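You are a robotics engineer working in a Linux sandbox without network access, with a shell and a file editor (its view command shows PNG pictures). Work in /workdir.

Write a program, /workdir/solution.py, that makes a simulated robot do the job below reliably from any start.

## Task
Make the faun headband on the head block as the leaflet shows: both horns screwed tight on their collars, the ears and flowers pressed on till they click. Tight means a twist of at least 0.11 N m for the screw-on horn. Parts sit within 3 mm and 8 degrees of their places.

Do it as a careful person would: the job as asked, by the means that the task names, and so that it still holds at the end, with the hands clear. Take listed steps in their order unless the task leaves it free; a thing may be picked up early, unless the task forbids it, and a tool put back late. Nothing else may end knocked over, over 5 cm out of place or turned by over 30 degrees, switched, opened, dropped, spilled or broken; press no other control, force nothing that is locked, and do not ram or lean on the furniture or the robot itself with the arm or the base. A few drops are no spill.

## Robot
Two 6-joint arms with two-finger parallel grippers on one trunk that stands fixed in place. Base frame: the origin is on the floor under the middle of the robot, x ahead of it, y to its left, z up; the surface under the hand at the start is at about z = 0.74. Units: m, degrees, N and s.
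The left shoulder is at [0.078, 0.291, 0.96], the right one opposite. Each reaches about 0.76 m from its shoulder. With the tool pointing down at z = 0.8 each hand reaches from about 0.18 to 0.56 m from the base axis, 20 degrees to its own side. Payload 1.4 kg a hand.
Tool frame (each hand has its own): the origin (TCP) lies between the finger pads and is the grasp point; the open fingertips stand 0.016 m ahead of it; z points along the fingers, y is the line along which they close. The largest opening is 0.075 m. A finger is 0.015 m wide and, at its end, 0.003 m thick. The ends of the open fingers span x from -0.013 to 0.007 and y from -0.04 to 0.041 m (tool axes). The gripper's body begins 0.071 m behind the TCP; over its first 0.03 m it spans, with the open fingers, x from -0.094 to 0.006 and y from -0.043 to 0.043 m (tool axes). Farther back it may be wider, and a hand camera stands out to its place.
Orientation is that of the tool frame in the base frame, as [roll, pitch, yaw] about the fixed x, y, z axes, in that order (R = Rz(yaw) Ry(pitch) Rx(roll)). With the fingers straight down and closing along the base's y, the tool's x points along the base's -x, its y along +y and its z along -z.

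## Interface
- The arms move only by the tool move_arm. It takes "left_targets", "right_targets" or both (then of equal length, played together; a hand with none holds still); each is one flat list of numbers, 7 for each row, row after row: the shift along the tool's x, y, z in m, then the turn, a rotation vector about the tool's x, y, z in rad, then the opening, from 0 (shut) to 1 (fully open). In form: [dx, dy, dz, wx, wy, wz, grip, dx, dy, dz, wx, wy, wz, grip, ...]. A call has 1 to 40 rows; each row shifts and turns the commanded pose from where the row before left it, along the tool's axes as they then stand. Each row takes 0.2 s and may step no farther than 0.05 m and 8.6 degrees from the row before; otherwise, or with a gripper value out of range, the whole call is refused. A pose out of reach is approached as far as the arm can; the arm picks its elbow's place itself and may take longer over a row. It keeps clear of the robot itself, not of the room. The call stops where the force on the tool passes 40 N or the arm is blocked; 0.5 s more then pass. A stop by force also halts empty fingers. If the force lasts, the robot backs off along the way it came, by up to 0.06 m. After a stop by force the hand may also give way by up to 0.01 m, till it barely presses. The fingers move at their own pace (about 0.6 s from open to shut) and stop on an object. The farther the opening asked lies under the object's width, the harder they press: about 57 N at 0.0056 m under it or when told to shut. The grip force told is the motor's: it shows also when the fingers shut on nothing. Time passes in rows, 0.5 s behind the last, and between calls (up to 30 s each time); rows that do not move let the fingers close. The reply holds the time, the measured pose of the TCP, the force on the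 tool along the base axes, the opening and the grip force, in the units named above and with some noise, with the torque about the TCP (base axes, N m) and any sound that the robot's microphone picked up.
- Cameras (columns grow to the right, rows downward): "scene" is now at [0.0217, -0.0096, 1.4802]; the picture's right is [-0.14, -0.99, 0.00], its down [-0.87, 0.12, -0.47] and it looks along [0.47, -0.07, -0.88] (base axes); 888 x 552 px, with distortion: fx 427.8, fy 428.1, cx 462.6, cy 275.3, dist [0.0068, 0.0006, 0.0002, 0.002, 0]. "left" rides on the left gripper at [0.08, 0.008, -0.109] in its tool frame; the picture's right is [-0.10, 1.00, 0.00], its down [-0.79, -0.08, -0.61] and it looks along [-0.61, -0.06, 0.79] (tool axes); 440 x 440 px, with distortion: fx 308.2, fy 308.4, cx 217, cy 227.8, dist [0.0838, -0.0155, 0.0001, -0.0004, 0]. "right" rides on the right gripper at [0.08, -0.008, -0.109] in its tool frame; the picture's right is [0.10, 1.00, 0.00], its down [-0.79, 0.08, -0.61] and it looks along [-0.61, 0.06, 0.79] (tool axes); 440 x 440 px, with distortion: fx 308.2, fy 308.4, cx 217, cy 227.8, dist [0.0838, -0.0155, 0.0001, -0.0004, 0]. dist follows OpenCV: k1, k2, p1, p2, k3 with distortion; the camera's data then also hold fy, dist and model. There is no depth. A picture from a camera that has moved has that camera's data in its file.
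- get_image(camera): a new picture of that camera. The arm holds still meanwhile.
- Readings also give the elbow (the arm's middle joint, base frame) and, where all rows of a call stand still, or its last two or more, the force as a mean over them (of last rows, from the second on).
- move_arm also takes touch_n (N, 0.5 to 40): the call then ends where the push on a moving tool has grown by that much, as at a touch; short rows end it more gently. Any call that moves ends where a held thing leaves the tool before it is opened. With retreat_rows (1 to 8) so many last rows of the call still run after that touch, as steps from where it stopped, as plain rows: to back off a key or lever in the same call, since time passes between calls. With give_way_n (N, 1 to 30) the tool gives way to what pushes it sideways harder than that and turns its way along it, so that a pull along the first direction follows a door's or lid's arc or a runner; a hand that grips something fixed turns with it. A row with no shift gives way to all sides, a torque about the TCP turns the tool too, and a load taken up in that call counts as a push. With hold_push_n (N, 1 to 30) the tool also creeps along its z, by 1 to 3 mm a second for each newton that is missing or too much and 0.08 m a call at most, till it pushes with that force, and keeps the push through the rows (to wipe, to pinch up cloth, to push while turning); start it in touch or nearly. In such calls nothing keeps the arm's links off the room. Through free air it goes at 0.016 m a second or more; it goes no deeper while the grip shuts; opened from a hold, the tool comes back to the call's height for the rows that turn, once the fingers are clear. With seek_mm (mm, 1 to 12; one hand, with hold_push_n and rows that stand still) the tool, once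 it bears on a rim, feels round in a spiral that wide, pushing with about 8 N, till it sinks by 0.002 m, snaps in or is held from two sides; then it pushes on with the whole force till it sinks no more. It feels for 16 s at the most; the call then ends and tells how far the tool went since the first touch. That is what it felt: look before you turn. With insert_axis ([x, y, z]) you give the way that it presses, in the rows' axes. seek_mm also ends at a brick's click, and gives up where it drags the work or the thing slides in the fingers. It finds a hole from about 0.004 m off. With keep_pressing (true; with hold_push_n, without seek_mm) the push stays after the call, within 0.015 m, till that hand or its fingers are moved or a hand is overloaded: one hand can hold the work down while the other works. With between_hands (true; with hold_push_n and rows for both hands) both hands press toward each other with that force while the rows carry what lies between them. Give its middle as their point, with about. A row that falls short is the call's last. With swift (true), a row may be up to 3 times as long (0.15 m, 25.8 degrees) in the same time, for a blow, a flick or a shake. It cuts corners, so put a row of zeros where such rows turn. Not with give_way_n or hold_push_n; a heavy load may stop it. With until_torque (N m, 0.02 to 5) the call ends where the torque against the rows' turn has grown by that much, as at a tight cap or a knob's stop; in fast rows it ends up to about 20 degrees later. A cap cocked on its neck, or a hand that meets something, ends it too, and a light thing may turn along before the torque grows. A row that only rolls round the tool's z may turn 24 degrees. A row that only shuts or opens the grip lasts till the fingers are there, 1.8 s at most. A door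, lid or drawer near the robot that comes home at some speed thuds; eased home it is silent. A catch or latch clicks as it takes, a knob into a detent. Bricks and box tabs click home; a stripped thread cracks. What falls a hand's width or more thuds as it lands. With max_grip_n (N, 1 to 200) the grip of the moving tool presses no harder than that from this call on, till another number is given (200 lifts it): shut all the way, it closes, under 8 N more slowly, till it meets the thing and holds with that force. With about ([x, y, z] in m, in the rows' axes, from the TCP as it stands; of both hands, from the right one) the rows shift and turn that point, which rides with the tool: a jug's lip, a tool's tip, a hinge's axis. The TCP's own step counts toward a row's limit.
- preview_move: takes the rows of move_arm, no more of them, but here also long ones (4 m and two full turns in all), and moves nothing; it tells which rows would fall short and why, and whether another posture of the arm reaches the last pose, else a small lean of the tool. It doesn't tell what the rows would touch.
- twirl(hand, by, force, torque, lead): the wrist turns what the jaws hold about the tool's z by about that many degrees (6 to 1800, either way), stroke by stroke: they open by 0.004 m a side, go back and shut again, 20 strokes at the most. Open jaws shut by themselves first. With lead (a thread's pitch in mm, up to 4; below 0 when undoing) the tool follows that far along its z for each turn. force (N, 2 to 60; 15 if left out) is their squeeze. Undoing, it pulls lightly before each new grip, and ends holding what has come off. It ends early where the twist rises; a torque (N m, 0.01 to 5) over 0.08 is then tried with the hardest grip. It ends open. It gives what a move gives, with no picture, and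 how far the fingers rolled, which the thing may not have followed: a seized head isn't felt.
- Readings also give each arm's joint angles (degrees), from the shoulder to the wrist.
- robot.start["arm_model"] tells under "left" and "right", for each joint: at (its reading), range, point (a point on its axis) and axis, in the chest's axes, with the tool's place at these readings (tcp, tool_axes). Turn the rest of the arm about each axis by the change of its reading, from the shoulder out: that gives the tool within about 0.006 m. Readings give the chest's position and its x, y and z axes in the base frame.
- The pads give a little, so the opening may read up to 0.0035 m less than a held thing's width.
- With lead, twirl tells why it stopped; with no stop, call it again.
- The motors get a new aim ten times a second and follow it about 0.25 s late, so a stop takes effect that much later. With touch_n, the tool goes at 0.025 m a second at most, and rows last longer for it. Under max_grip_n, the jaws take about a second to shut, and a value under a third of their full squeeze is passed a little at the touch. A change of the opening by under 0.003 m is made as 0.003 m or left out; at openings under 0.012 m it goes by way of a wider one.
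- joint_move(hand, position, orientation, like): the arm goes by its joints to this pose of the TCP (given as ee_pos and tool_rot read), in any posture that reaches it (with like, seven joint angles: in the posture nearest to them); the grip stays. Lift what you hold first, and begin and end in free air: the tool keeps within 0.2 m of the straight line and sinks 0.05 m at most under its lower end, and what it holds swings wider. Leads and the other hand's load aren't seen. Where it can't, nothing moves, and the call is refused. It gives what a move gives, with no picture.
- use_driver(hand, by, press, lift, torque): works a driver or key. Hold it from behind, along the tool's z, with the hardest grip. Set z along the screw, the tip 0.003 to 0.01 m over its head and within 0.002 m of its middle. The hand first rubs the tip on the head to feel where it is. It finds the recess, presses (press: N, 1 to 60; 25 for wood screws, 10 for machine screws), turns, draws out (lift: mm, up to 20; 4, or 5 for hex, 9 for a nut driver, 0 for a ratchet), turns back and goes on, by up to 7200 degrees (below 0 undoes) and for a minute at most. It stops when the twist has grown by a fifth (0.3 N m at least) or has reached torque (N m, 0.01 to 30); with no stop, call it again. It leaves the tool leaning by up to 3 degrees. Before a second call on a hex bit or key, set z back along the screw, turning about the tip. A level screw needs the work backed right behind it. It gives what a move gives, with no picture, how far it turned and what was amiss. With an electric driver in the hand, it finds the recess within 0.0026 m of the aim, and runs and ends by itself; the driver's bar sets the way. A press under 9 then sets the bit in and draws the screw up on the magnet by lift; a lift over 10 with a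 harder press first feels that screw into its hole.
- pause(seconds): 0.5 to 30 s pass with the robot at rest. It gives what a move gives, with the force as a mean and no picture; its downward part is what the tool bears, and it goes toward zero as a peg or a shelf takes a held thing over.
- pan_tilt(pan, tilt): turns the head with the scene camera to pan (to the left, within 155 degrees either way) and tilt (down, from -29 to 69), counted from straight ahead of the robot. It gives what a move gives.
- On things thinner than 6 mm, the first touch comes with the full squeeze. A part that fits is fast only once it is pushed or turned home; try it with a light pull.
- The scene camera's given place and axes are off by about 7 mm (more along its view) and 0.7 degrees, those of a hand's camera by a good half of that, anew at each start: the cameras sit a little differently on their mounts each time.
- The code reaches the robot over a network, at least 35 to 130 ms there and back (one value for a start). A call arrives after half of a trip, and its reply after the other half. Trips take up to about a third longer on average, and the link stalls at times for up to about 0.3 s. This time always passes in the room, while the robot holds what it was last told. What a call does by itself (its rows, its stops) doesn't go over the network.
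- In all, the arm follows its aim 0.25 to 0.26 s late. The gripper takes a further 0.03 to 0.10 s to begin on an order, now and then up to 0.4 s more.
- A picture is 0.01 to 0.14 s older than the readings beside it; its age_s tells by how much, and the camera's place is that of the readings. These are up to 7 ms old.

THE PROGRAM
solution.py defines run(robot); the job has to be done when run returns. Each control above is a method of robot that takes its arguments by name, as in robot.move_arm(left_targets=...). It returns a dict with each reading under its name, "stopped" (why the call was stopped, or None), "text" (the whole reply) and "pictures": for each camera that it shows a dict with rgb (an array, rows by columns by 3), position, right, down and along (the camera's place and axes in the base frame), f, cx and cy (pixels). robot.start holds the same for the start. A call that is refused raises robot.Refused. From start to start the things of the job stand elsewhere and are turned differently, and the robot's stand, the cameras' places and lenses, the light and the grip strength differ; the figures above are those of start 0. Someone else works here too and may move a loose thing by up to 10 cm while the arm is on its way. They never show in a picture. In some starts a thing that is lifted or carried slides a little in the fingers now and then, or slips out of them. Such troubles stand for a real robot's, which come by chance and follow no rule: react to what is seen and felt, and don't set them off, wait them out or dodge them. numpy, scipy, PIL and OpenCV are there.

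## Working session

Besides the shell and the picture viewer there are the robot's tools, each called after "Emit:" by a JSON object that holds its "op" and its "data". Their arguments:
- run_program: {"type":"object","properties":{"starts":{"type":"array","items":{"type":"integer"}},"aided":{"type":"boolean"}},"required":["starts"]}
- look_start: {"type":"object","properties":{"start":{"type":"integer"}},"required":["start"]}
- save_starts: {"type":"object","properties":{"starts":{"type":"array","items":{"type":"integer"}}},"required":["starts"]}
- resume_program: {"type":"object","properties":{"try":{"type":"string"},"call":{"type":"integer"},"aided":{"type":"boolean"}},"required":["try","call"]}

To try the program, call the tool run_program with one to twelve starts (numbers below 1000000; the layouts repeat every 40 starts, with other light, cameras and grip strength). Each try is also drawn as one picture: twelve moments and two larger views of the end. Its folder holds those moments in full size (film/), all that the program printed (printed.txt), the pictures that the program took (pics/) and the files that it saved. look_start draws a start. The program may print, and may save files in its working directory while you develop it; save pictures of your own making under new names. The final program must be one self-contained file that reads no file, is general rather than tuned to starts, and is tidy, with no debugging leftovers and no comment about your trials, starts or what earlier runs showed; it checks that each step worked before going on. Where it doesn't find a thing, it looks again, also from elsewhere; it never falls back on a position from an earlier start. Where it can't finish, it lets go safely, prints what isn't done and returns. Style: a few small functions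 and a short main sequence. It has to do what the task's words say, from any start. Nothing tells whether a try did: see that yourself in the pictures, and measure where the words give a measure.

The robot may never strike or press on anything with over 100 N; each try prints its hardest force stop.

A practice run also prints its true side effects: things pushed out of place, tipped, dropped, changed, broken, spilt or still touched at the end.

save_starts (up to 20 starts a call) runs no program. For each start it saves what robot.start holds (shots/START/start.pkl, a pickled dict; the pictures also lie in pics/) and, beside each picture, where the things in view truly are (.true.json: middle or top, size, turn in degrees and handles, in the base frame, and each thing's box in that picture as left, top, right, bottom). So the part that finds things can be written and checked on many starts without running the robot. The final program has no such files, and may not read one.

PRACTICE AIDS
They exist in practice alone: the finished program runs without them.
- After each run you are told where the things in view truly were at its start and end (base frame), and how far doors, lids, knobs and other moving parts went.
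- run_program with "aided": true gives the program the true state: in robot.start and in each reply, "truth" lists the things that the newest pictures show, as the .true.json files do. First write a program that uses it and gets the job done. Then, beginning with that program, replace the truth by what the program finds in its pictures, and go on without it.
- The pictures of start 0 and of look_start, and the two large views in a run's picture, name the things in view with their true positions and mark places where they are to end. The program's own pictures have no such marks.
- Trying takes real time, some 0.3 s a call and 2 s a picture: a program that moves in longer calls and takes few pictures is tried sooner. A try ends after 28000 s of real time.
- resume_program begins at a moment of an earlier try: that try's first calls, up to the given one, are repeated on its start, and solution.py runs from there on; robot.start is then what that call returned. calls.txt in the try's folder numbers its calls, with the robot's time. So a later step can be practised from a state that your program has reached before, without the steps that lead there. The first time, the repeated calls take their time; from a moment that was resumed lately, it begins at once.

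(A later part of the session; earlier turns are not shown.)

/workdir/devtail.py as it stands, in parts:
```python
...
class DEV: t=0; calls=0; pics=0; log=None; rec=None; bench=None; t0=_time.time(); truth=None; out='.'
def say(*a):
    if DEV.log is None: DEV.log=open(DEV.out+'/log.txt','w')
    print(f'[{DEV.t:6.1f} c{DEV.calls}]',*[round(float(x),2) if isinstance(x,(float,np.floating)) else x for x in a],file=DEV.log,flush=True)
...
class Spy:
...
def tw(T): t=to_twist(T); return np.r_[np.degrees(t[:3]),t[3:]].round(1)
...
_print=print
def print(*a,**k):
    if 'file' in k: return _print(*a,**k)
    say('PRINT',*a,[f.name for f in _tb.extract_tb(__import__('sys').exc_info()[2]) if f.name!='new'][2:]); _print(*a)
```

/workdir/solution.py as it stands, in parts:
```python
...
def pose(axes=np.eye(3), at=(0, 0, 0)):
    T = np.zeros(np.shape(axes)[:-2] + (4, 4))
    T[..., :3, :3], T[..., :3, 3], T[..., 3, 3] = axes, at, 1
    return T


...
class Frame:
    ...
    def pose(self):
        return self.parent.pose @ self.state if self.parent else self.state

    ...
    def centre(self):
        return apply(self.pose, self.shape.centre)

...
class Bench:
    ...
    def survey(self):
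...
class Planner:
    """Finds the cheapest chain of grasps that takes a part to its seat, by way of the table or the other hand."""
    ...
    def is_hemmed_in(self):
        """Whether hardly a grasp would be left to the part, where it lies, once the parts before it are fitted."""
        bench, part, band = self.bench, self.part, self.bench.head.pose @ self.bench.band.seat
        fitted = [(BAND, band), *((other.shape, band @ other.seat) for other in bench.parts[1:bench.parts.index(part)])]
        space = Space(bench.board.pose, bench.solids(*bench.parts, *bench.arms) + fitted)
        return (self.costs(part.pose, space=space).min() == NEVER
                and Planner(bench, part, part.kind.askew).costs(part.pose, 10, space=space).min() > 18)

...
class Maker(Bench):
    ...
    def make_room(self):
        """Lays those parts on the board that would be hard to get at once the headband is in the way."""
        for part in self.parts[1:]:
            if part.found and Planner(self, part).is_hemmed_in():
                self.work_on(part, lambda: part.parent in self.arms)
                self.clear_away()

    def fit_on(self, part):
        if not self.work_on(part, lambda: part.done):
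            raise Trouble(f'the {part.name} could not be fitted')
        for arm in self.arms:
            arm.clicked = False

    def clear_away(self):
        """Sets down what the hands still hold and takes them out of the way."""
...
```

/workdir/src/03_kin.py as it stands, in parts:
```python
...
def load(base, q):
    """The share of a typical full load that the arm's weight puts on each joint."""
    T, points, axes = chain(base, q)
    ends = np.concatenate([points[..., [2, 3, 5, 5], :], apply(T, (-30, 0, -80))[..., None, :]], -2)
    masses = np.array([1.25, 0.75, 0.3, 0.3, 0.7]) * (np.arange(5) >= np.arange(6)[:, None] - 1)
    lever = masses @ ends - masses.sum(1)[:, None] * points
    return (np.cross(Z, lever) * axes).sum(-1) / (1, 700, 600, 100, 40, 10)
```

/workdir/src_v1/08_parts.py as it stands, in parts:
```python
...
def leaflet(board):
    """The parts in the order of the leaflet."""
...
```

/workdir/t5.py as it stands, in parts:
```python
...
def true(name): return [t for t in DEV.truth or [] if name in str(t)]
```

```bash
cd /workdir && ls; du -sh runs shots v pics 2>/dev/null; find runs -type f | sed 's/.*\.//' | sort | uniq -c; find runs -type f | cut -d/ -f2 | sort | uniq -c | tail -40; ls shots | head -50
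```

```text
a1.py
a2.py
a3.py
a4.py
a5.py
a6.py
a7.py
a8.py
ba0.py
c1.py
c2.py
c3.py
c4.py
c5.py
col.py
col2.py
col3.py
cov.py
cov2.py
cov3.py
d1.py
dev.py
devtail.py
e.py
e1.py
e2.py
e25.py
e26.py
e3.py
e4.py
e5.py
e6.py
ed.py
ex1.py
ex2.py
ex3.py
ex3b.py
ex4.py
exlib.py
f1.py
f2.py
fake.py
fits.pkl
g1.pkl
g1.py
g2.pkl
g2.py
g3.py
h1.py
h2.py
hand.pkl
ins.py
k1.py
k2.py
k3.py
k4.py
k5.py
kin.py
lay.py
layouts.pkl
lg.sh
lib.py
lm.py
mk.sh
models.py
mont.py
off1.py
oldtones
om.py
p1.py
p2.py
p3.py
p4.py
pics
plot.py
q1.py
q2.py
q3.py
q4.py
q5.py
q6.py
q7.py
q8.py
rgbs.pkl
rp.py
runs
s1.py
s1.sh
s2.py
s3.py
s4.py
s5.py
shots
solution.py
src
src_021
src_023
src_024
src_025
src_026
src_032
src_034
src_035
src_038
src_039
src_040
src_v1
src_v2
src_x
start0
syn.py
t1.py
t2.py
t3.py
t4.py
t5.py
t6.py
t7.py
tones_all.pkl
truth.py
v
vw.py
w0.py
w1.py
w2.py
w3.py
w4.py
w5.py
wD.pkl
wJ.pkl
who.py
zoom.py
4.0G	runs
148M	shots
79M	v
4.0K	pics
   6741 jpg
   4290 pkl
     67 png
     66 py
    191 txt
     53 019_start11
     51 019_start2
     53 019_start3
     51 019_start4
     51 019_start5
     53 019_start6
     53 019_start7
     51 019_start8
     51 019_start9
     55 020_start12
     51 020_start13
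     51 020_start14
     51 020_start15
     86 020_start16
     51 020_start17
     51 020_start18
     59 020_start19
     55 020_start20
     51 020_start21
     71 020_start22
     55 020_start23
    156 021_start0
    279 021_start1
    166 021_start13
    286 021_start14
      7 022_start0
    585 023_start0
    383 023_start1
    371 023_start10
    326 023_start11
    371 023_start13
    485 023_start2
    485 023_start3
    391 023_start4
    579 023_start5
    359 023_start6
    380 023_start7
    383 023_start9
   2155 024_start2
    873 024_start7
0
1
10
11
12
13
14
15
16
17
18
19
2
20
21
22
23
24
25
26
27
28
29
3
30
31
32
33
34
35
36
37
38
39
4
5
6
7
8
9
```

Emit:
{"op": "look_start", "data": {"start": 72}}

```text
t: 0.0
left_ee_pos: [0.2625, 0.078, 1.0244]
left_tool_rot: [179.9, 0.4, 179.3]
left_ft_force: [-0.3, 1.7, -0.9]
left_wrist_torque: [-0.03, -0.01, 0.01]
left_width: 0.0751
left_finger_force: 0.1
left_joint angles: [42.3, 14.0, 0.0, 78.6, 87.2, 90.4, 41.6]
left_elbow: [0.1221, 0.2441, 1.216]
right_ee_pos: [0.2744, -0.188, 1.0245]
right_tool_rot: [179.5, -0.2, -179.3]
right_ft_force: [0.3, -0.4, 0.1]
right_wrist_torque: [0.03, -0.01, -0.03]
right_width: 0.0751
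right_finger_force: 0.0
right_joint angles: [23.2, 2.7, 0.0, 91.7, 85.6, 89.5, 22.6]
right_elbow: [0.09, -0.287, 1.2239]
chest position: [-0.0001, -0.0, 0.96]
chest axes: [[1.0, 0.0004, 0.0], [-0.0004, 1.0, 0.0], [0.0, 0.0, 1.0]]
head pan, tilt: [-10.5, 61.0]
pictures: runs/041_start72/pics/000_scene.png, runs/041_start72/pics/000_right.png, runs/041_start72/pics/000_left.png
```

```bash
cd /workdir && cat mk.sh t4.py t5.py t6.py t7.py; cat src/06x_find.py src/06_vision.py
```

```text
cd /workdir; cat src/*.py devtail.py $1 > solution.py
_run=run; _fit=Maker.fit_on
def _fit_on(s,p):
    try: _fit(s,p)
    except Exception as e:
        print('FAILED',repr(e)); say(_tb.format_exc()[-400:] if not isinstance(e,Trouble) else ''); s.recover(); s.clear_away()
        if p is s.band: raise
Maker.fit_on=_fit_on
def run(robot):
    try: _run(Spy(robot))
    except Cap: _print('TIMECAP')
    except Exception: say(_tb.format_exc()); _print(_tb.format_exc()[-100:])
import glob,re
def from_look(robot,run,call):
    d=sorted(glob.glob('/workdir/runs/%s*'%run),key=len)[0]
    n=[int(m[2]) for m in re.finditer(r' c(\d+)\]  pic(\d+)',open(d+'/log.txt').read()) if int(m[1])<=call][-1]
    class R: pass
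    r=R(); r.start=_pk.load(open(d+'/rec.pkl','rb')); r.Refused=robot.Refused
    s=Spy(r); s.r=robot; b=Maker(s); v=restore(b,f'{d}/lk{n}.pkl'); b.study(v); DEV.calls=call
    for p in b.parts: p.__dict__.setdefault('pokes',0)
    return b
def named(b,name): return [p for p in b.parts if p.name==name][0]
def true(name): return [t for t in DEV.truth or [] if name in str(t)]
def run(robot):
  try:
    b=from_look(robot,'025_start3',952); part=named(b,'left ear'); b.fit_on(part); _print(part.done,off(part),true('left faun'))
  except Exception: _print(_tb.format_exc())
def true_at(p):
    ts=[t for t in DEV.truth or [] if t['name']==tname(p)]
    t=min(ts,key=lambda t:np.linalg.norm(1000*np.array(t['centre'])-p.centre),default=None)
    return t and (*np.round(1000*np.array(t['centre'])).astype(int).tolist(),t['yaw'])
def run(robot):
    b=Maker(Spy(robot)); b.survey(); DEV.cap=22
    ps=sorted([p for p in b.parts[1:] if p.found],key=lambda p:-abs(apply(p.state,p.shape.centre)[0])-40*(p.noun in('horn','ear')))[:4]
    try:
      for p in ps:
        try:
            b.inspect(p); t0=true_at(p); c=_time.process_time(); sh=list(Planner(b,p).shoves()); say('SHOVES',[(round(s[0],1),s[3][:2].round(1)) for s in sh],_time.process_time()-c)
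            if not sh: print(p.name,t0,'none'); continue
            s=min(sh,key=lambda s:s[0]); b.shove(p,*s[1:])
            try: b.inspect(p)
            finally: print(p.name,t0,s[3][:2].round(1),true_at(p),p.found>0)
        except Exception as e: print(p.name,repr(e)); say(_tb.format_exc()); b.recover()
      b.clear_away()
    except Cap: pass


# ---------------------------------------------------------------- finding loose things

Find = namedtuple('Find', 'score kind pose')
CONVINCING = 0.2


def footing(shape, T):
    """How high the lowest point of a thing is over the board or the table, and how a twist changes that."""
    points = apply(T, shape.skin)
    heights = points[:, 2] + np.clip(3 * (abs(points[:, :2]) - BOARD_HALF + 3).max(1), 0, BOARD_THICK)
    return heights.min(), np.r_[np.cross(shape.skin[heights.argmin()], T[2, :3]), T[2, :3]]


def ground(board, at):
    """The point of the board or the table under a point."""
    x, y, _ = apply(inverse(board), at)
    return apply(board, (x, y, 0 if (np.abs((x, y)) < BOARD_HALF).all() else -BOARD_THICK))


def leads(view, board, kind):
    """Points of the table where a kind of part may lie."""
    height = board[2, 3] + (70 if kind.shape is BAND else 12)
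    x, y, _ = np.moveaxis(apply(inverse(board), view.plane(height)), -1, 0)
    painted = view.paint(view.solids)
    free = ((painted == 0) | (painted == NUMBER['board'])) & (abs(y + 20) < 495) & (abs(x - 25) < 237)
    table = view.tones[free & (painted == 0)]
    if len(table) > 0.2 * free.sum():
        free = free * contrast_of(view.tones, np.median(table, axis=0))
    size = min(kind.shape.radius, 35) * view.f[0] / (1.2 * (view.eye[2] - board[2, 3]))
    pixels = view.blobs(set(kind.shape.colours) - {'steel', 'green'}, free, size, 14)
    return [ground(board, view.at_height(pixel, height)) for pixel in pixels]


def best(finds, count):
    return sorted(finds, key=lambda find: -find.score)[:count]


def guesses(views, kind, at, reach):
    """For each side that a part may lie on, the poses near a point in which its colours meet the views best."""
    shifts, finds = lattice((reach, reach, 3 * (len(views) > 1)), 1.5) * (1, 1, 3), []
    hidden = [view.covered(view.solids, at) for view in views]
    for down in kind.downs:
        poses = kind.lying(down, at)
        scores = np.mean([view.match(kind.shape, poses, shifts, mask) for view, mask in zip(views, hidden)], axis=0)
        finds += best([Find(row.max(), kind, shift(shifts[row.argmax()]) @ T) for row, T in zip(scores, poses)], 2)
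    return finds


def refine(views, board, find):
    """Pulls the outline of a thing on the table onto all views at once, each of which may be slightly shifted."""
    shape, T, step = find.kind.shape, find.pose, np.zeros(6 + 3 * len(views))
    doubt = adjoint(shift(shape.centre)) @ spread(15, 6) @ adjoint(shift(shape.centre)).T
    stiffness = block_diag(np.linalg.inv(doubt), np.eye(3 * len(views)) / 2)
    for reach in min(shape.radius / 5, 8) * 0.8 ** np.arange(8):
        height, slope = footing(shape, inverse(board) @ T)
        slope = np.r_[slope, 0 * step[6:]]
        weight, drive, shares = stiffness + np.outer(slope, slope), -stiffness @ step - slope * height, []
        places = [shift(aside) @ T for aside in step[6:].reshape(-1, 3)]
        for view, place, own in zip(views, places, np.eye(len(views))):
            outline = view.outline(shape, place, view.solids)
            if outline.lengths.sum() > 15:
                offsets, trust, share = view.edges(outline, max(reach * view.f[0] / np.linalg.norm(view.eye - T[:3, 3]), 2.5))
                rows = np.c_[outline.rows, np.kron(own, outline.rows[:, 3:] @ T[:3, :3].T)]
                weight, drive = weight + rows.T * trust @ rows, drive + rows.T @ (trust * offsets)
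                shares.append(share)
        move = np.linalg.solve(weight, drive)
        step, T = step + move, T @ from_twist(move[:6])
    colours = [view.match(shape, [place], np.zeros((1, 3)), view.covered(view.solids, apply(T, shape.centre)))
               for view, place in zip(views, places)]
    return Find((np.mean(colours) + 0.2 + 0.1 * (T[2, 2] > 0.9)) * min(shares, default=0), find.kind, T)


# ---------------------------------------------------------------- seeing

# Bits of edge. The rows tell how far each moves along its normal for a twist of the thing.
Outline = namedtuple('Outline', 'points pixels normals lengths colours rows')
Tripod = namedtuple('Tripod', 'pose tint')


def sample(image, at):
    flat = np.clip(at, -9, 9999).reshape(len(at), -1, 2).astype(np.float32)
    return cv2.remap(image, flat, None, cv2.INTER_LINEAR).reshape(at.shape[:-1] + image.shape[2:])


def tones_of(rgb):
    r, g, b = cv2.split(np.log(np.float32(rgb) + 8))
    return cv2.merge([(r + g + b) / 3, r - 1.4 * g + 0.4 * b, g - b])


def likeness(tones, colour):
    mean, scatter = np.float32(COLOURS[colour])
    return 1 / (1 + (((tones - mean) / scatter) ** 2).sum(-1) ** 2 / 50)


def contrast_of(tones, ground):
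    return np.linalg.norm((tones - ground) / np.float32([0.3, 0.08, 0.16]), axis=-1).clip(0, 1)


def camera_pose(picture):
    axes = Rotation.from_matrix(np.c_[picture['right'], picture['down'], picture['along']]).as_matrix()
    return pose(axes, 1000 * np.asarray(picture['position']))


class View:
    """One picture, freed of lens distortion. It holds as long as its camera does not move."""

    def __init__(self, picture, camera):
        self.camera, self.shares = camera, {}
        self.f, self.c = np.array([picture['f'], picture.get('fy', picture['f'])]), np.array([picture['cx'], picture['cy']])
        self.size = np.array(picture['rgb'].shape[1::-1])
        K = np.r_[np.c_[np.diag(self.f), self.c], [Z]]
        at = cv2.initUndistortRectifyMap(K, np.array(picture.get('dist', np.zeros(5))), None, K, self.size, cv2.CV_32FC2)[0]
        self.rgb = cv2.remap(np.float32(picture['rgb']), at, None, cv2.INTER_CUBIC, borderMode=cv2.BORDER_REPLICATE).clip(0, 255)
        self.valid = np.float32(((at > 3) & (at < self.size - 4)).all(-1))
        self.tones, self.contrast = tones_of(cv2.GaussianBlur(self.rgb, (0, 0), 0.8)), np.ones_like(self.valid)

    @property
    def eye(self):
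        return self.camera.pose[:3, 3]

    def shows(self, thing):
        return self.shares.get(thing, 0) >= 0.5

    def denies(self, thing):
        return self.shares.get(thing, 1) < 0.5

    def project(self, points):
        """Pixel and depth of points."""
        seen = apply(inverse(self.camera.pose), points)
        return seen[..., :2] / np.maximum(seen[..., 2:], 1) * self.f + self.c, seen[..., 2]

    def rays(self, pixels):
        flat = (pixels - self.c) / self.f
        return np.insert(flat, 2, 1, axis=-1) @ self.camera.pose[:3, :3].T

    def at_height(self, pixels, z):
        rays = self.rays(pixels)
        return self.eye + rays * (z - self.eye[2]) / np.minimum(rays[..., 2:], -1e-3)

    def plane(self, z):
        return self.at_height(np.dstack(np.meshgrid(*map(np.arange, self.size))), z)

    def blobs(self, colours, allowed, size, count):
        """The pixels around which these colours are denser than farther off."""
        like = np.max([likeness(self.tones - self.camera.tint, colour) for colour in colours], axis=0)
        density = np.subtract(*(cv2.GaussianBlur(like * self.contrast * allowed, (0, 0), blur) for blur in (size / 3.5, size / 1.3)))
        for _ in range(count):
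            _, peak, _, pixel = cv2.minMaxLoc(density)
            if peak > 0.05:
                cv2.circle(density, pixel, int(1.8 * size), 0, -1)
                yield np.array(pixel, float)

    def paint(self, solids, corner=(0, 0), size=None, scale=1.0):
        """A picture of colour numbers for (shape, pose) pairs; 0 is empty, 255 is 'none'."""
        image, patches = np.zeros((self.size if size is None else size)[::-1], np.uint8), []
        for shape, T in solids:
            pixels, depth = self.project(apply(T, shape.points))
            pixels, first = np.int32((((pixels - corner + 0.5) * scale - 0.5) * 8).clip(-1e5, 1e5)), 0
            for colour, points in shape.pieces:
                span, first = slice(first, first + len(points)), first + len(points)
                if depth[span].min() > 5:
                    patches.append((depth[span].mean() + 1000 * (colour == 'board'), NUMBER.get(colour, 255), pixels[span]))
        for _, number, pixels in sorted(patches, key=lambda patch: -patch[0]):
            cv2.fillConvexPoly(image, cv2.convexHull(pixels), number, shift=3)
        return image

    def balance(self, solids):
        """Takes the camera's brightness and colour cast from the board."""
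        board = (self.paint(solids) == NUMBER['board']) & (self.valid > 0)
        board &= likeness((self.tones - self.camera.tint + COLOURS['board'][0]) / 2, 'board') > 0.5
        for tones, usable in ((slice(1), board), (slice(1, 3), board & (self.rgb.max(-1) < 245))):
            if usable.sum() > 3000:
                self.camera.tint[tones] = (np.median(self.tones[usable], axis=0) - COLOURS['board'][0])[tones]

    def match(self, shape, poses, shifts, hidden):
        """How well the colours of a shape meet the picture, for each pose moved by each shift."""
        centre = apply(poses[0], shape.centre)
        slides = self.project(centre + shifts)[0] - self.project(centre)[0]
        pixels = self.project(apply(np.array(poses), shape.points))[0].reshape(-1, 2).clip(-20, self.size + 20)
        scale = min(1.0, max(60 / (np.ptp(pixels, axis=0).max() + 1), 0.35))
        corner, slack = pixels.min(0) - 5 / scale, min(int(abs(slides).max() * scale) + 1, 60)
        size = np.int32(np.ptp(pixels, axis=0) * scale) + 11
        grid = corner + (np.dstack(np.meshgrid(*map(np.arange, size + 2 * slack))) - slack + 0.5) / scale - 0.5
        tones, shown = sample(self.tones, grid) - self.camera.tint, sample(self.valid * ~hidden, grid)
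        contrast, scores = sample(self.contrast, grid), []
        maps = {colour: (likeness(tones, colour) * contrast - 0.4) * shown for colour in set(shape.colours) - {'none'}}
        for T in poses:
            image = self.paint([(shape, T)], corner, size, scale)
            around = cv2.dilate(image, np.ones((9, 9))) * (cv2.dilate(image, np.ones((3, 3))) == 0)
            met, total = 0, 0
            for colour, like in maps.items():
                inside, outside = image == NUMBER[colour], around == NUMBER[colour]
                stamp = inside / (inside.sum() + 1) - outside / (outside.sum() + 0.2 * inside.sum() + 1)
                weight = (inside.sum() + 1e-6) ** 0.4
                met, total = met + cv2.matchTemplate(like, np.float32(weight * stamp), cv2.TM_CCORR), total + weight
            scores.append(sample(met, slides * scale + slack) / total)
        return np.array(scores)

    def outline(self, shape, T, others):
        """The bits of edge that should show against another colour."""
        bits = shape.rim(apply(inverse(T), self.eye))
        points = apply(T, shape.middle[bits])
        pixels, depth = self.project(points)
        keep = (depth > 20) & (sample(self.valid, pixels) > 0.9)
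        bits, points, pixels, depth = bits[keep], points[keep], pixels[keep], depth[keep]
        run = self.project(points + shape.run[bits] @ T[:3, :3].T)[0] - pixels
        inward = self.project(points + unit(apply(T, shape.centres[shape.piece[bits]]) - points))[0] - pixels
        normals = unit(run)[:, ::-1] * (1, -1)
        normals *= -np.sign((normals * inward).sum(1, keepdims=True))
        eye, rays = self.eye, self.rays(np.vstack([pixels - 1.2 * normals, pixels + 0.8 * normals, pixels + 2.5 * normals]))
        nearest, met = np.full(len(rays), np.inf), np.full(len(rays), '', 'U8')
        mine = np.zeros(len(rays), bool)
        for solid, place in [(shape, T), *others]:
            far, piece = solid.hit(apply(inverse(place), eye), rays @ place[:3, :3])
            closer = far < nearest
            nearest[closer], met[closer], mine[closer] = far[closer], solid.colours[piece[closer]], place is T
        own, met = shape.colours[shape.piece[bits]], met.reshape(3, -1)
        alike = (met == own) | (mine.reshape(3, -1) & shape.blends)
        keep = (own != 'none') & alike[0] & ~alike[1:].any(0) & (nearest.reshape(3, -1)[2] > depth - 5)
        points, normals, relative = shape.middle[bits[keep]], normals[keep], inverse(self.camera.pose) @ T
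        seen, across = apply(relative, points), normals * self.f
        slopes = np.c_[across, -(across * seen[:, :2]).sum(1) / seen[:, 2]] / seen[:, 2:] @ relative[:3, :3]
        return Outline(points, pixels[keep], normals, np.linalg.norm(run[keep], axis=1).clip(0, 6), own[keep],
                       np.c_[np.cross(points, slopes), slopes])

    def edges(self, outline, reach):
        """The offset of the likeliest edge along each normal, the trust in it, and the share of the outline that is met."""
        steps = np.arange(-int(2 * reach) - 6, int(2 * reach) + 7) / 2
        at = outline.pixels[:, None] + steps[:, None] * outline.normals[:, None]
        rgb = sample(self.rgb, at)
        change = 300 * np.linalg.norm(gaussian_filter1d(rgb, 1.4, axis=1, order=1), axis=2) / (rgb.mean(2).clip(0, 110) + 30)
        tones, like = sample(self.tones, at) - self.camera.tint, np.zeros(change.shape)
        for colour in set(outline.colours):
            like[outline.colours == colour] = likeness(tones[outline.colours == colour], colour)
        here, before, after, steps = change[:, 6:-6], change[:, 5:-7], change[:, 7:-5], steps[6:-6]
        good = ((here >= before) & (here > after) & (here > 3)) * here / (here + 10) * sample(self.valid, at[:, 6:-6])
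        good = good * (0.05 + like[:, 2:-10]) * (1.2 - like[:, 11:-1]) * np.exp(-0.85 * (steps / reach) ** 2)
        best = np.arange(len(good)), good.argmax(1)
        fine = (before - after)[best] / np.minimum((before + after - 2 * here)[best], -1e-6) / 4
        offsets, good = np.where(good[best] > 0, steps[best[1]] + fine, 0), good[best]
        share = np.average((good > 0.1) & (abs(offsets) < 1.2), weights=outline.lengths)
        return offsets, good * outline.lengths / (1 + (4 * offsets / reach) ** 2) / reach, share

    def pull(self, thing, others, start, sigmas):
        """Pulls a thing's outline onto the picture, looking for it within so many standard deviations."""
        belief, reach = thing.belief, None
        step = np.zeros(len(belief.cov))
        while reach is None or reach > 1.5:
            outline, slope = self.outline(thing.shape, thing.pose, others), thing.slope_from(self.camera)
            rows, doubt = outline.rows, slope @ belief.cov @ slope.T
            if outline.lengths.sum() < 25:
                return None
            if reach is None:
                reach = min(sigmas * (1 + np.sqrt(((rows @ doubt) * rows).sum(1).mean())), 16 if sigmas < 4 else 90)
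            if reach > 16:
                slides = lattice((reach, reach), 2)
                shifts = slides / self.f * self.project(thing.centre)[1] @ self.camera.pose[:3, :2].T
                offsets = outline.normals @ slides[self.match(thing.shape, [thing.pose], shifts, self.covered(others, thing.centre)).argmax()]
                trust, reach = outline.lengths / outline.lengths.sum(), 12
            else:
                offsets, trust, share = self.edges(outline, max(reach, 2.5))
                reach *= 0.75
            weight, drive = rows.T @ (rows * trust[:, None]), rows.T @ (trust * offsets)
            flaw = self.flaw(outline.points, inverse(self.camera.pose) @ thing.pose)
            damping = np.linalg.inv(np.eye(6) + weight @ flaw)
            weight = damping @ weight
            step = belief.gain(slope, weight) @ (damping @ drive + weight @ slope @ step)
            belief.correct(start, step)
        surprise = (slope @ step) @ np.linalg.solve(doubt + flaw, slope @ step)
        return share - 0.04 * max(np.sqrt(surprise) - 3, 0), step, slope, weight

    def fit(self, thing, others, least=0.5):
        """Keeps the best fit if that share of the outline is met. Returns the share, or None if the thing is out of sight."""
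        belief, start, best = thing.belief, thing.belief.states(), None
        for sigmas in (3, 7, 1.6):
            result = self.pull(thing, others, start, sigmas)
            belief.correct(start, np.zeros(len(belief.cov)))
            if result and (not best or result[0] > best[0] + 0.04):
                best = result
            if not best or best[0] > 0.75:
                break
        if best and best[0] >= least:
            belief.correct(start, best[1])
            belief.narrow(*best[2:])
        return best and best[0]

    def flaw(self, points, relative):
        """The doubt that stays in any fit, since models and edges are slightly off."""
        middle = points.mean(0)
        ray = apply(relative, middle) @ relative[:3, :3]
        far, size = np.linalg.norm(ray), np.linalg.norm(points.std(0))
        blur = np.hypot(0.12, 0.2 * far / self.f[0])
        doubt = spread(np.degrees(blur / size), blur) + block_diag(np.zeros((3, 3)), np.outer(ray, ray) * (1.5 * blur / size) ** 2)
        return adjoint(shift(middle)) @ doubt @ adjoint(shift(middle)).T

    def covered(self, solids, at):
        """The pixels taken by solids, as far as they may lie in front of a point."""
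        far = np.linalg.norm(at - self.eye)
        return self.paint([(shape, T) for shape, T in solids
                           if shape is not BOARD and np.linalg.norm(apply(T, shape.centre) - self.eye) < far]) > 0

    def keep(self, solids):
        """A copy for finding what stands out from the table. It stays true when the camera and these solids move on."""
        kept, reach = copy.copy(self), np.clip(45 * self.f[0] / (self.eye[2] - TABLE), 1, 100)
        ground = tones_of(cv2.medianBlur(np.uint8(self.rgb), 2 * int(reach) + 1))
        kept.camera, kept.solids = Tripod(self.camera.pose, self.camera.tint.copy()), solids
        kept.contrast = contrast_of(self.tones, ground)
        return kept
```

View /workdir/runs/041_start72/pics/000_scene.png

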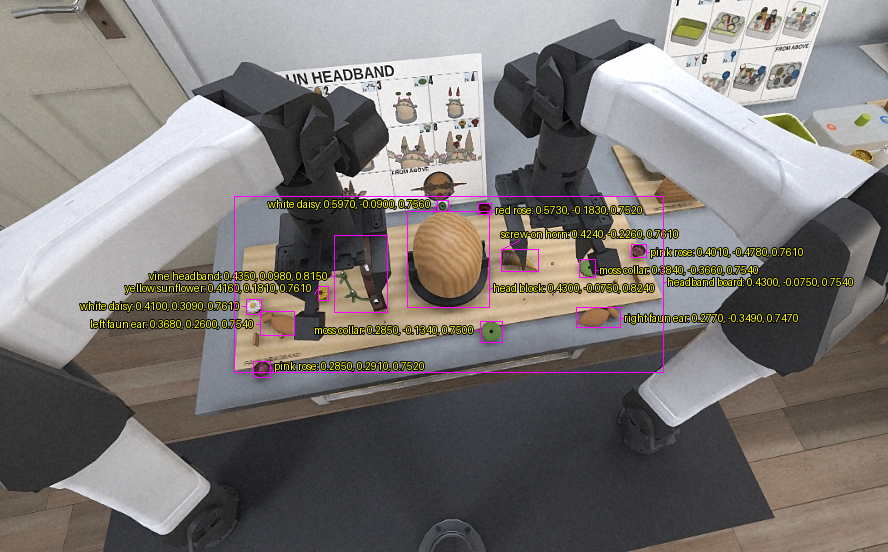

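```bash
cd /workdir && cat src/11_plan.py src/09_space.py
```

```text
# ---------------------------------------------------------------- choosing grasps

Leg = namedtuple('Leg', 'arm grasp end where')


def apart(tools, tool):
    """How far the hand has to move between tool poses."""
    corners = box((-60, -40, -60), (20, 40, 0))
    return np.linalg.norm(apply(tools, corners) - apply(tool, corners), axis=-1).mean(-1)


class Planner:
    """Finds the cheapest chain of grasps that takes a part to its seat, by way of the table or the other hand."""

    def __init__(self, bench, part, grasps=None):
        self.bench, self.part, self.grasps = bench, part, grasps or part.kind.grasps
        self.space = bench.space(part, *bench.arms)

    def costs(self, T, rise=LIFT, extra=0.0, space=None):
        """For each arm and grasp, the cost of taking or leaving the part at a pose."""
        tools = T @ self.grasps.tools
        costs = np.zeros((2, 1)) + self.grasps.risks + extra
        for tool in self.part.tried:
            costs += (6 - apart(tools, tool) / 15).clip(0)
        for arm, cost in zip(self.bench.arms, costs):
            slack, gaps = np.full(len(cost), 90.0), np.full(len(cost), 7.0)
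            for up, back, spare in ((0, 0, SPARE), (0, 12, SPARE), (0, BACK, SPARE), (rise, 0, 3)):
                left = np.flatnonzero(cost < NEVER)
                q = posture(arm.base, shift(up * Z) @ tools[left] @ shift(-back * Z))
                slack[left] = np.minimum(slack[left], arm.slack(q))
                q, left = q[slack[left] > 2], left[slack[left] > 2]
                clear = (space or self.space).clearance(arm, q, opened(self.grasps.widths[left], spare), enough=7, skim=5)
                gaps[left] = np.minimum(gaps[left], clear)
                cost[(gaps < 0.3) | (slack <= 2)] = NEVER
            cost += 8 / (gaps.clip(0) + 0.7) + 150 / slack.clip(2) ** 2
        return costs

    def seats(self):
        """The poses in which the part may be set on, and their costs. A horn needs room for its first turn."""
        part = self.part
        seats = [part.seat @ turn(Z, yaw) for yaw in (range(0, 360, 15) if part.kind.turns or part.shape is HORN else [0])]
        costs = np.array([self.costs(part.host.pose @ seat, part.stem + 15, self.grasps.fitting) for seat in seats])
        if part.shape is HORN:
            costs = np.maximum.reduce([np.roll(costs, k, 0) for k in range(3)])
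            costs[1:] = NEVER
        return seats, costs

    def spots(self):
        """Two free points of the board on either side."""
        for side in (1, -1):
            spots = apply(self.bench.board.pose, [(x, y * side, 0) for x in range(-100, 41, 20) for y in range(140, 381, 20)])
            free = self.space.tree.query(spots)[0].clip(None, min(self.part.shape.radius, 70) + 15)
            inward = np.linalg.norm(spots[:, :2] - (370, 150 * side), axis=1)
            for _ in range(2):
                spot = spots[(free - inward / 15).argmax()]
                free[np.linalg.norm(spots - spot, axis=1) < 70] = 0
                yield spot

    def rests(self):
        """Poses in which the part may be set down and stays as it is set."""
        part = self.part
        downs = [-Z, part.down] if part.shape is HORN else part.kind.downs[:part.kind.steady]
        for spot, down in itertools.product(self.spots(), downs):
            for T in part.kind.lying(down, spot, 30):
                feet = apply(inverse(self.bench.board.pose) @ T, part.shape.points)
                gap = self.space.tree.query(apply(T, part.shape.skin[::5]), distance_upper_bound=6)[0].min()
                if gap > 6 and (abs(feet[feet[:, 2] < 4, :2]) < BOARD_HALF - 3).all():
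                    yield T

    def refuge(self):
        """The lowest pose in which a badly held part can be left on the board."""
        part, arm = self.part, self.part.parent
        turned = GAZES @ part.state
        centres, lowest = apply(turned, part.shape.centre), apply(turned, part.shape.points)[..., 2].min(1)
        turned[:, :3, 3] -= np.c_[centres[:, :2], lowest]
        places = np.concatenate([shift(spot) @ turned for spot in self.spots()])
        q = posture(arm.base, places @ inverse(part.state))
        free = (arm.slack(q) > 15) & (self.space.clearance(arm, q, arm.opening + SPARE) > 1)
        if not free.any():
            raise Trouble('it cannot be set down')
        return places[free][apply(places[free], part.shape.centre)[:, 2].argmin()]

    def touch(self, extra=0.0):
        """The arm and the grasp that suit the part best where it is."""
        costs = self.costs(self.part.pose, 10, extra)
        if not (costs < NEVER).any():
            raise Trouble('no hand reaches it')
        a, g = np.unravel_index(costs.argmin(), costs.shape)
        return self.bench.arms[a], self.grasps.tools[g], self.grasps.widths[g]

    def first_grasp(self):
        try:
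            arm, g, *_ = self.plan()[0]
        except Trouble:
            if self.part.parent in self.bench.arms:
                raise
            return Planner(self.bench, self.part, self.part.kind.askew).touch()
        return arm, self.grasps.tools[g], self.grasps.widths[g]

    def is_hemmed_in(self):
        """Whether hardly a grasp would be left to the part, where it lies, once the parts before it are fitted."""
        bench, part, band = self.bench, self.part, self.bench.head.pose @ self.bench.band.seat
        fitted = [(BAND, band), *((other.shape, band @ other.seat) for other in bench.parts[1:bench.parts.index(part)])]
        space = Space(bench.board.pose, bench.solids(*bench.parts, *bench.arms) + fitted)
        return (self.costs(part.pose, space=space).min() == NEVER
                and Planner(bench, part, part.kind.askew).costs(part.pose, 10, space=space).min() > 18)

    def shoves(self):
        """The ways to push or drag the part along the table: cost, arm, tool pose, direction and the force on its back."""
        part, board = self.part, self.bench.board.pose
        skin = apply(part.pose, part.shape.skin[::len(part.shape.skin) // 2500 + 1]) - part.centre
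        back = skin[skin[:, 2] > np.where(distances(skin[:, :2], skin[:, :2]) < 4, skin[:, 2], 0).max(1) - 1.2]
        for way in all_round(45) @ board[:3, :3].T:
            end, in_line = part.centre + SHOVE * way, skin[abs(skin @ np.cross(way, Z)) < 10]
            now, then = abs(apply(inverse(board), [part.centre, end])[:, :2])
            blocked = self.space.gap(skin[None] + end + 4 * Z, np.zeros(len(skin)), 2, 1)[0] < 1
            if blocked or (then > np.maximum(now + 1, BOARD_HALF)).any():
                continue
            cost = min(self.costs(shift(SHOVE * way) @ part.pose).min(), 30) + np.linalg.norm(then - (0, 230)) / 5
            for points, force in (([((in_line @ way).min() - 8) * way - 2 * Z], 0), (back * (0.8, 0.8, 1) + 3 * Z, 7)):
                with suppress(Trouble):
                    yield cost + force * (1 + len(part.tried) / 6), *self.sweep(points, way), way, force

    def sweep(self, points, way, count=20000):
        """The arm and the tool pose with which the shut fingertips get along a way, from one of some points about the middle."""
        part, dice = self.part, np.random.default_rng(len(self.part.tried))
        points = dice.choice(points, count)
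        tips = touches(part.centre + points, dice.uniform((0, 15, 0), (360, 55, 360), (count, 3)))
        tips = tips._replace(tools=inverse(part.pose) @ tips.tools, risks=np.linalg.norm((points + 4 * way)[:, :2], axis=1) / 3)
        fitting = Planner(self.bench, part, tips).costs(part.pose, 10).min(0).argsort()[:2000]
        mover = Planner(self.bench, part, part.kind.unhindered(zip(*(column[fitting] for column in tips))))
        return mover.touch(sum(mover.costs(shift(far * way) @ part.pose, 10) for far in (16, 32, SHOVE + 8)))[:2]

    def meetings(self):
        """Poses in the air in which the part may pass from hand to hand. A flower needs that only if it is upside down."""
        if self.part.kind.turns and self.part.pose[2, 2] > -0.5:
            return []
        x, y, z = self.bench.board.pose[:3, 3]
        at = np.clip(x, 370, 440), y - np.copysign(130, y), z + 230
        return [pose(R, at - R @ self.part.shape.centre) for R in Rotation.random(250, random_state=0).as_matrix()]

    def regrasps(self, totals, stations):
        """For each station the costs after passing it, and for each grasp the one before."""
        for T, costs, where in stations:
            arrive = totals + costs
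            if where == 'table':
                yield arrive.min() + costs + 3, np.broadcast_to(arrive.argmin(), totals.shape), T, where
            for giver, cost in enumerate(arrive if where == 'air' else []):
                held = np.flatnonzero(cost < NEVER)
                if len(held):
                    passed = cost[held, None] + self.part.kind.crowding[held]
                    reached = passed.min(0) + costs + 8
                    reached[giver] = NEVER
                    yield reached, np.tile(held[passed.argmin(0)] + giver * len(cost), (2, 1)), T, where

    def beginnings(self, keep):
        """The costs of the first grasps: the present one if it is kept, else any new one."""
        part, holds = self.part, np.array([self.part.parent is arm for arm in self.bench.arms])
        if keep:
            grasp = (apart(self.grasps.tools, inverse(part.state)) + abs(self.grasps.widths - part.parent.opening)).argmin()
            self.grasps = self.grasps._replace(tools=self.grasps.tools.copy())
            self.grasps.tools[grasp] = inverse(part.state)
            return np.where(np.outer(holds, np.arange(len(self.grasps.tools)) == grasp), 0, NEVER)
        if holds.any():
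            return self.costs(part.pose, 0, np.where(holds, NEVER, 0)[:, None], self.bench.space(part, part.parent.other))
        return self.costs(part.pose)

    def plan(self, keep=False):
        """The legs of the best way."""
        arms, totals, (seats, endings) = self.bench.arms, self.beginnings(keep), self.seats()
        ways, best, stations = np.full(totals.shape, None), (NEVER, []), None
        for count in range(4):
            seat, a, g = np.unravel_index((totals + endings).argmin(), endings.shape)
            if totals[a, g] + endings[seat, a, g] < best[0]:
                best = totals[a, g] + endings[seat, a, g], [*(ways[a, g] or []), Leg(arms[a], g, seats[seat], 'seat')]
            if best[0] < endings.min() + 10 + 8 * count or count == 3:
                break
            stations = stations or [*[(T, self.costs(T), 'table') for T in self.rests()],
                                    *[(T, self.costs(T, 0), 'air') for T in self.meetings()]]
            before = ways.copy()
            for reached, source, T, where in list(self.regrasps(totals, stations)):
                for a, g in np.argwhere(reached < totals):
                    came = np.unravel_index(source[a, g], totals.shape)
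                    ways[a, g] = [*(before[came] or []), Leg(arms[came[0]], came[1], T, where)]
                totals = np.minimum(totals, reached)
        if not best[1]:
            raise Trouble('no grasp takes it to its seat')
        return best[1]


# ---------------------------------------------------------------- keeping clear

def finger_balls():
    """Balls that fill the finger on the tool's +y side: centre, radius and the side that it opens to."""
    for z, pitch in ((11, 4), (7, 4), (3, 5), (-2, 5), (-8, 6), (-15, 8), (-24, 10), (-35, 14), (-49, 18), (-65, 20)):
        far, inner, outer = (np.interp(z, FINGER[:, 0], column) for column in FINGER.T[1:])
        half = (outer - inner) / 2
        for x in np.linspace(far + half * 0.6, 7 - half * 0.6, int((7 - far - half) / pitch) + 2):
            yield x, inner + half, z, half * 1.2 + 0.2, 1


HAND_BALLS = np.array([*finger_balls(), *(np.array([*finger_balls()]) * (1, -1, 1, 1, -1)),
                       *[(x, y, -77, 24, 0) for x in (-78, -44, -8) for y in (-25, 0, 25)],
                       (-44, 0, -110, 42, 0), (-44, 0, -145, 46, 0), (-44, 0, -180, 48, 0),
                       (15, 0, -120, 20, 0), (48, 0, -120, 20, 0), (86, 0, -120, 30, 0)])


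def hand_balls(opening):
    return HAND_BALLS[:, :3] + np.multiply.outer(opening, HAND_BALLS[:, 4:] * Y / 2)


def downward(yaw, tilt, roll=0):
    """The tool pointing down, tilted forward, turned about the vertical, and rolled about the fingers."""
    return pose(spin(2, np.radians(yaw)) @ spin(1, np.radians(180 - tilt)) @ spin(2, np.radians(roll)))


class Space:
    """Tells how far an arm and what it carries stay from the table, the things on it and what stands around it."""

    def __init__(self, board, solids):
        boxes = STAND, NEIGHBOURS, LEAFLET
        self.to_board, self.boxes = inverse(board), [(shape.points, inverse(T)) for shape, T in solids if shape in boxes]
        skins = [apply(T, (PEGS if shape is BOARD else shape).skin) for shape, T in solids if shape not in boxes]
        self.tree = cKDTree(np.vstack(skins))

    def gap(self, centres, radii, enough, skim):
        x, y, z = np.moveaxis(apply(self.to_board, centres), -1, 0)
        off_board = np.maximum(abs(x) - BOARD_HALF[0], abs(y) - BOARD_HALF[1])
        table = np.minimum(z + BOARD_THICK, np.hypot(z.clip(0), off_board.clip(0))) - radii
        far = np.linalg.norm(centres[..., :2], axis=-1) - MAST
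        for corners, T in self.boxes:
            at = apply(T, centres)
            far = np.minimum(far, np.linalg.norm(at - at.clip(corners[0], corners[-1]), axis=-1) - 3)
        gaps = np.minimum(table * np.where(radii < 5, skim, 1), far - radii).min(-1).clip(None, enough)
        open_ = gaps > -3
        for low, high in ((-9, 5), (5, 25), (25, 60)):
            some = (radii > low) & (radii <= high)
            if some.any() and open_.any():
                far = self.tree.query(centres[open_][:, some], distance_upper_bound=radii[some].max() + enough)[0]
                gaps[open_] = np.minimum(gaps[open_], (far - radii[some]).min(-1))
                open_ = gaps > -3
        return gaps

    def clearance(self, arm, q, opening, carried=np.zeros((0, 3)), enough=8.0, skim=1):
        """For each posture the least gap, up to `enough`. The fingertips' gap to the table counts `skim` times."""
        tools, joints, _ = chain(arm.base, q)
        limbs = [joints[:, k] + (joints[:, k + 1] - joints[:, k]) * share for k, share in
                 ((1, 0.5), (1, 0.75), (2, 0), (2, 0.25), (2, 0.5), (2, 0.75), (3, 0), (4, 0), (4, 0.8))]
        centres = np.concatenate([apply(tools, hand_balls(opening)), np.stack(limbs, 1), apply(tools, carried)], 1)
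        gaps = self.gap(centres, np.r_[HAND_BALLS[:, 3], [50] * len(limbs), [0] * len(carried)], enough, skim)
        near = (gaps > 0) & (tools[:, 0, 3] < 330)
        gaps[near] = np.minimum(gaps[near], arm.room(q[near], np.broadcast_to(opening, len(q))[near]))
        return gaps

    def route(self, arm, goal, carried):
        """Postures that lead to the goal: straight if that is clear, else over points drawn higher and higher up."""
        dice, ends = np.random.default_rng(0), np.array([arm.q, goal])
        slack = self.clearance(arm, ends, arm.opening, carried, 25)
        for care, boldness in itertools.product((1, 0.3, 0), np.linspace(0, 1, 100) ** 0.7):
            lifts, bends, inward = dice.integers(2, size=3)
            lifted = [shift(lifts * boldness * dice.normal(130 * Z, (35, 35, 60))) @ T for T in chain(arm.base, ends)[0]]
            middle = posture(arm.base, np.array(lifted))
            middle += (middle[::-1] - middle) * dice.uniform(0, 0.4 * inward, (2, 1))
            middle += np.radians(bends * boldness * dice.normal((0, -28, 0, 0, 0, 0), (12, 10, 18, 18, 12, 12), (2, 6)))
            corners = np.vstack([ends[0], middle.clip(LIMITS[:, 0] + 0.12, LIMITS[:, 1] - 0.12), ends[1]])
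            path = np.vstack([np.linspace(a, b, int(np.degrees(abs(b - a)) @ (4, 4, 3, 2, 2, 1) / 12) + 2)[1:]
                              for a, b in zip(corners, corners[1:])])
            tips = apply(chain(arm.base, np.vstack([ends, path]))[0], HAND_BALLS[[0, -1, -4], :3])
            from_ends = np.linalg.norm(tips[2:, None] - tips[:2], axis=-1).min(-1)
            wanted = np.minimum((slack - 1.5 + 0.15 * care * from_ends).min(1), 6 + 16 * care)
            if (self.clearance(arm, path, arm.opening, carried, 25) >= wanted).all():
                return path
        raise Trouble(f'the {arm.name} arm finds no clear way')
```

```bash
cd /workdir; ls shots/32 shots/32/pics; python - <<'E'
import json,glob,numpy as np
for s in range(40):
    things={}
    for f in glob.glob(f'shots/{s}/pics/*.true.json')+glob.glob(f'shots/{s}/*.true.json'):
        d=json.load(open(f)); d=d if isinstance(d,list) else d.get('things',d)
        for t in d: things[(t['name'],tuple(t.get('centre') or t.get('middle') or t.get('top')))]=t
    head=[k[1] for k in things if k[0] in('head block','headband board')]
    if not head: print(s,'nohead'); continue
    h=np.array(head[0]); lf=[k[1] for k in things if 'headband leaflet' in k[0]]
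    far=[(k[0].split()[-1],*np.round(1000*(np.array(k[1])-h)[:2]).astype(int).tolist(),k[1][2]) for k in things if any(w in k[0] for w in('rose','daisy','sunfl','ear','horn','collar')) and k[1][0]-h[0]>0.125]
    print(s,h[:2],np.round(1000*(np.array(lf[0])-h)[:2]) if lf else None,far)
E
```

```text
shots/32:
pics
start.pkl

shots/32/pics:
000_left.json
000_left.png
000_left.true.json
000_right.json
000_right.png
000_right.true.json
000_scene.json
000_scene.png
000_scene.true.json
0 [ 0.48  -0.025] None [('horn', 135, 164, 0.762)]
1 [ 0.38  -0.025] [276.   6.] [('horn', 139, 148, 0.76), ('ear', 129, -222, 0.753), ('rose', 128, 29, 0.761)]
2 [0.48  0.075] None [('rose', 126, -89, 0.761), ('daisy', 146, -345, 0.752)]
3 [0.48  0.125] None [('horn', 135, -173, 0.762), ('rose', 128, -317, 0.761)]
4 [0.48  0.075] None [('collar', 126, 58, 0.754), ('horn', 143, -237, 0.76), ('rose', 130, -59, 0.761)]
5 nohead
6 [ 0.38  -0.025] None [('collar', 144, -276, 0.751)]
7 [0.48  0.125] None [('collar', 127, -306, 0.754), ('rose', 126, 130, 0.761)]
8 [ 0.33  -0.075] [264.   0.] [('horn', 180, -324, 0.752)]
9 [0.43  0.125] None [('rose', 227, -303, 0.751)]
10 [ 0.43  -0.025] None []
11 [ 0.43  -0.025] None [('horn', 125, -112, 0.761)]
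12 [0.43  0.025] None [('collar', 139, -164, 0.752), ('horn', 132, 68, 0.762)]
13 [0.48  0.025] None [('daisy', 147, 294, 0.752)]
14 [ 0.38  -0.025] None [('ear', 128, -321, 0.753)]
15 [ 0.38  -0.075] [276. -45.] []
16 nohead
17 [0.38  0.075] None [('daisy', 147, -260, 0.752)]
18 nohead
19 [0.48  0.025] None []
20 [0.48  0.075] None []
21 [0.48  0.025] None [('sunflower', 147, -42, 0.752)]
22 [ 0.53  -0.025] None [('collar', 138, -48, 0.753)]
23 [0.38  0.075] None [('rose', 152, -70, 0.753), ('rose', 165, -153, 0.753)]
24 [ 0.48  -0.025] None [('collar', 130, -64, 0.754)]
25 [0.38  0.025] None []
26 [0.43  0.075] None [('horn', 166, -51, 0.752)]
27 nohead
28 [ 0.48  -0.025] None [('horn', 131, 107, 0.762)]
29 [0.43  0.075] None []
30 [0.38  0.075] None [('collar', 127, -325, 0.754)]
31 nohead
32 [ 0.43  -0.075] None [('rose', 143, -108, 0.752), ('daisy', 167, -15, 0.756)]
33 [ 0.48  -0.025] None [('collar', 145, -248, 0.751), ('daisy', 128, 206, 0.761)]
34 [0.48  0.125] None []
35 [0.48  0.025] None []
36 nohead
37 [0.38  0.025] None [('collar', 137, -50, 0.753), ('daisy', 128, -288, 0.761)]
38 [0.43  0.025] None [('rose', 149, -137, 0.754)]
39 [0.43  0.125] None [('collar', 132, 70, 0.754)]
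```

```bash
cd /workdir && cp solution.py solution_040.py && cat > t8.py <<'E'
def run(robot):
    DEV.cap=11
    try:
        b=Maker(Spy(robot)); b.survey()
        say('HEMMED',[(p.name,Planner(b,p).is_hemmed_in()) for p in b.parts[1:] if p.found and p.centre[0]>b.board.pose[0,3]+120],'leaflet',tw(b.leaflet.state))
        b.make_room(); b.fit_on(b.band)
        for p in [p for p in b.parts if p.noun=='daisy'][::-1][:1]: b.fit_on(p)
        b.clear_away()
    except Cap: _print('TIMECAP')
    except Exception: say(_tb.format_exc()); _print(_tb.format_exc()[-200:])
E
sh mk.sh t8.py
```

```text
(no output)
```

Emit:
{"op": "run_program", "data": {"starts": [72,112], "aided": true}}

```text
start 72: the simulator could not run this start; take another

start 112: the simulator could not run this start; take another
```

```bash
cd /workdir; ls -la runs | tail -6; ls -laR runs/042* 2>/dev/null | head -20; python -c "import solution; print('imports')"; nproc; free -g | head -2
```

```text
drwxr-xr-x   2 agent agent  4096 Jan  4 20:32 040_start72
drwxr-xr-x   2 agent agent  4096 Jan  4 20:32 040_start73
drwxr-xr-x   2 agent agent  4096 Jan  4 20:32 040_start74
drwxr-xr-x   2 agent agent  4096 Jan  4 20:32 040_start75
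drwxr-xr-x   2 agent agent  4096 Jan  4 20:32 040_start76
drwxr-xr-x   3 agent agent  4096 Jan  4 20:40 041_start72
imports
2
               total        used        free      shared  buff/cache   available
Mem:               3           0           3           0           0           3
```

Emit:
{"op": "run_program", "data": {"starts": [152], "aided": true}}

```text
start 152: the program ran to its end; ended at 420 s after 160 calls; force stops 0; side effects: none; picture: runs/043_start152/film.png
truly, at the start (base frame, m): vine headband middle [0.435, 0.098, 0.815], turned -174.0 degrees; moss collar middle [0.285, -0.134, 0.75], turned -172.0 degrees; moss collar middle [0.384, -0.366, 0.754], turned -123.0 degrees; screw-on horn middle [0.424, -0.227, 0.761], turned -164.0 degrees; left faun ear middle [0.368, 0.26, 0.754], turned 25.0 degrees; screw-on horn middle [0.471, -0.406, 0.761], turned 19.0 degrees; right faun ear middle [0.277, -0.349, 0.747], turned 124.0 degrees; red rose middle [0.573, -0.183, 0.752], turned 32.0 degrees; white daisy middle [0.41, 0.309, 0.761], turned -60.0 degrees; white daisy middle [0.597, -0.09, 0.756], turned 101.0 degrees; pink rose middle [0.285, 0.291, 0.752], turned 130.0 degrees; pink rose middle [0.401, -0.478, 0.761], turned 155.0 degrees; yellow sunflower middle [0.416, 0.181, 0.761], turned 61.0 degrees; head block middle [0.43, -0.075, 0.824], turned -90.0 degrees; headband board middle [0.43, -0.075, 0.754], turned -90.0 degrees
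truly, at the end (base frame, m): vine headband middle [0.411, -0.075, 0.855], turned -90.0 degrees; moss collar middle [0.284, -0.134, 0.75], turned -172.0 degrees; moss collar middle [0.384, -0.366, 0.754], turned -123.0 degrees; screw-on horn middle [0.424, -0.227, 0.761], turned -164.0 degrees; left faun ear middle [0.368, 0.26, 0.754], turned 25.0 degrees; screw-on horn middle [0.471, -0.406, 0.761], turned 19.0 degrees; right faun ear middle [0.277, -0.349, 0.746], turned 124.0 degrees; red rose middle [0.573, -0.183, 0.752], turned 32.0 degrees; white daisy middle [0.41, 0.309, 0.761], turned -60.0 degrees; white daisy middle [0.386, -0.109, 0.907], turned -2.0 degrees; pink rose middle [0.285, 0.291, 0.752], turned 130.0 degrees; pink rose middle [0.401, -0.478, 0.761], turned 155.0 degrees; yellow sunflower middle [0.416, 0.181, 0.761], turned 61.0 degrees; dial thermometer middle [0.538, -0.605, 0.801], turned -90.0 degrees; filling funnel middle [0.538, -0.7, 0.808], turned -90.0 degrees
right daisy: it is not where it was
```

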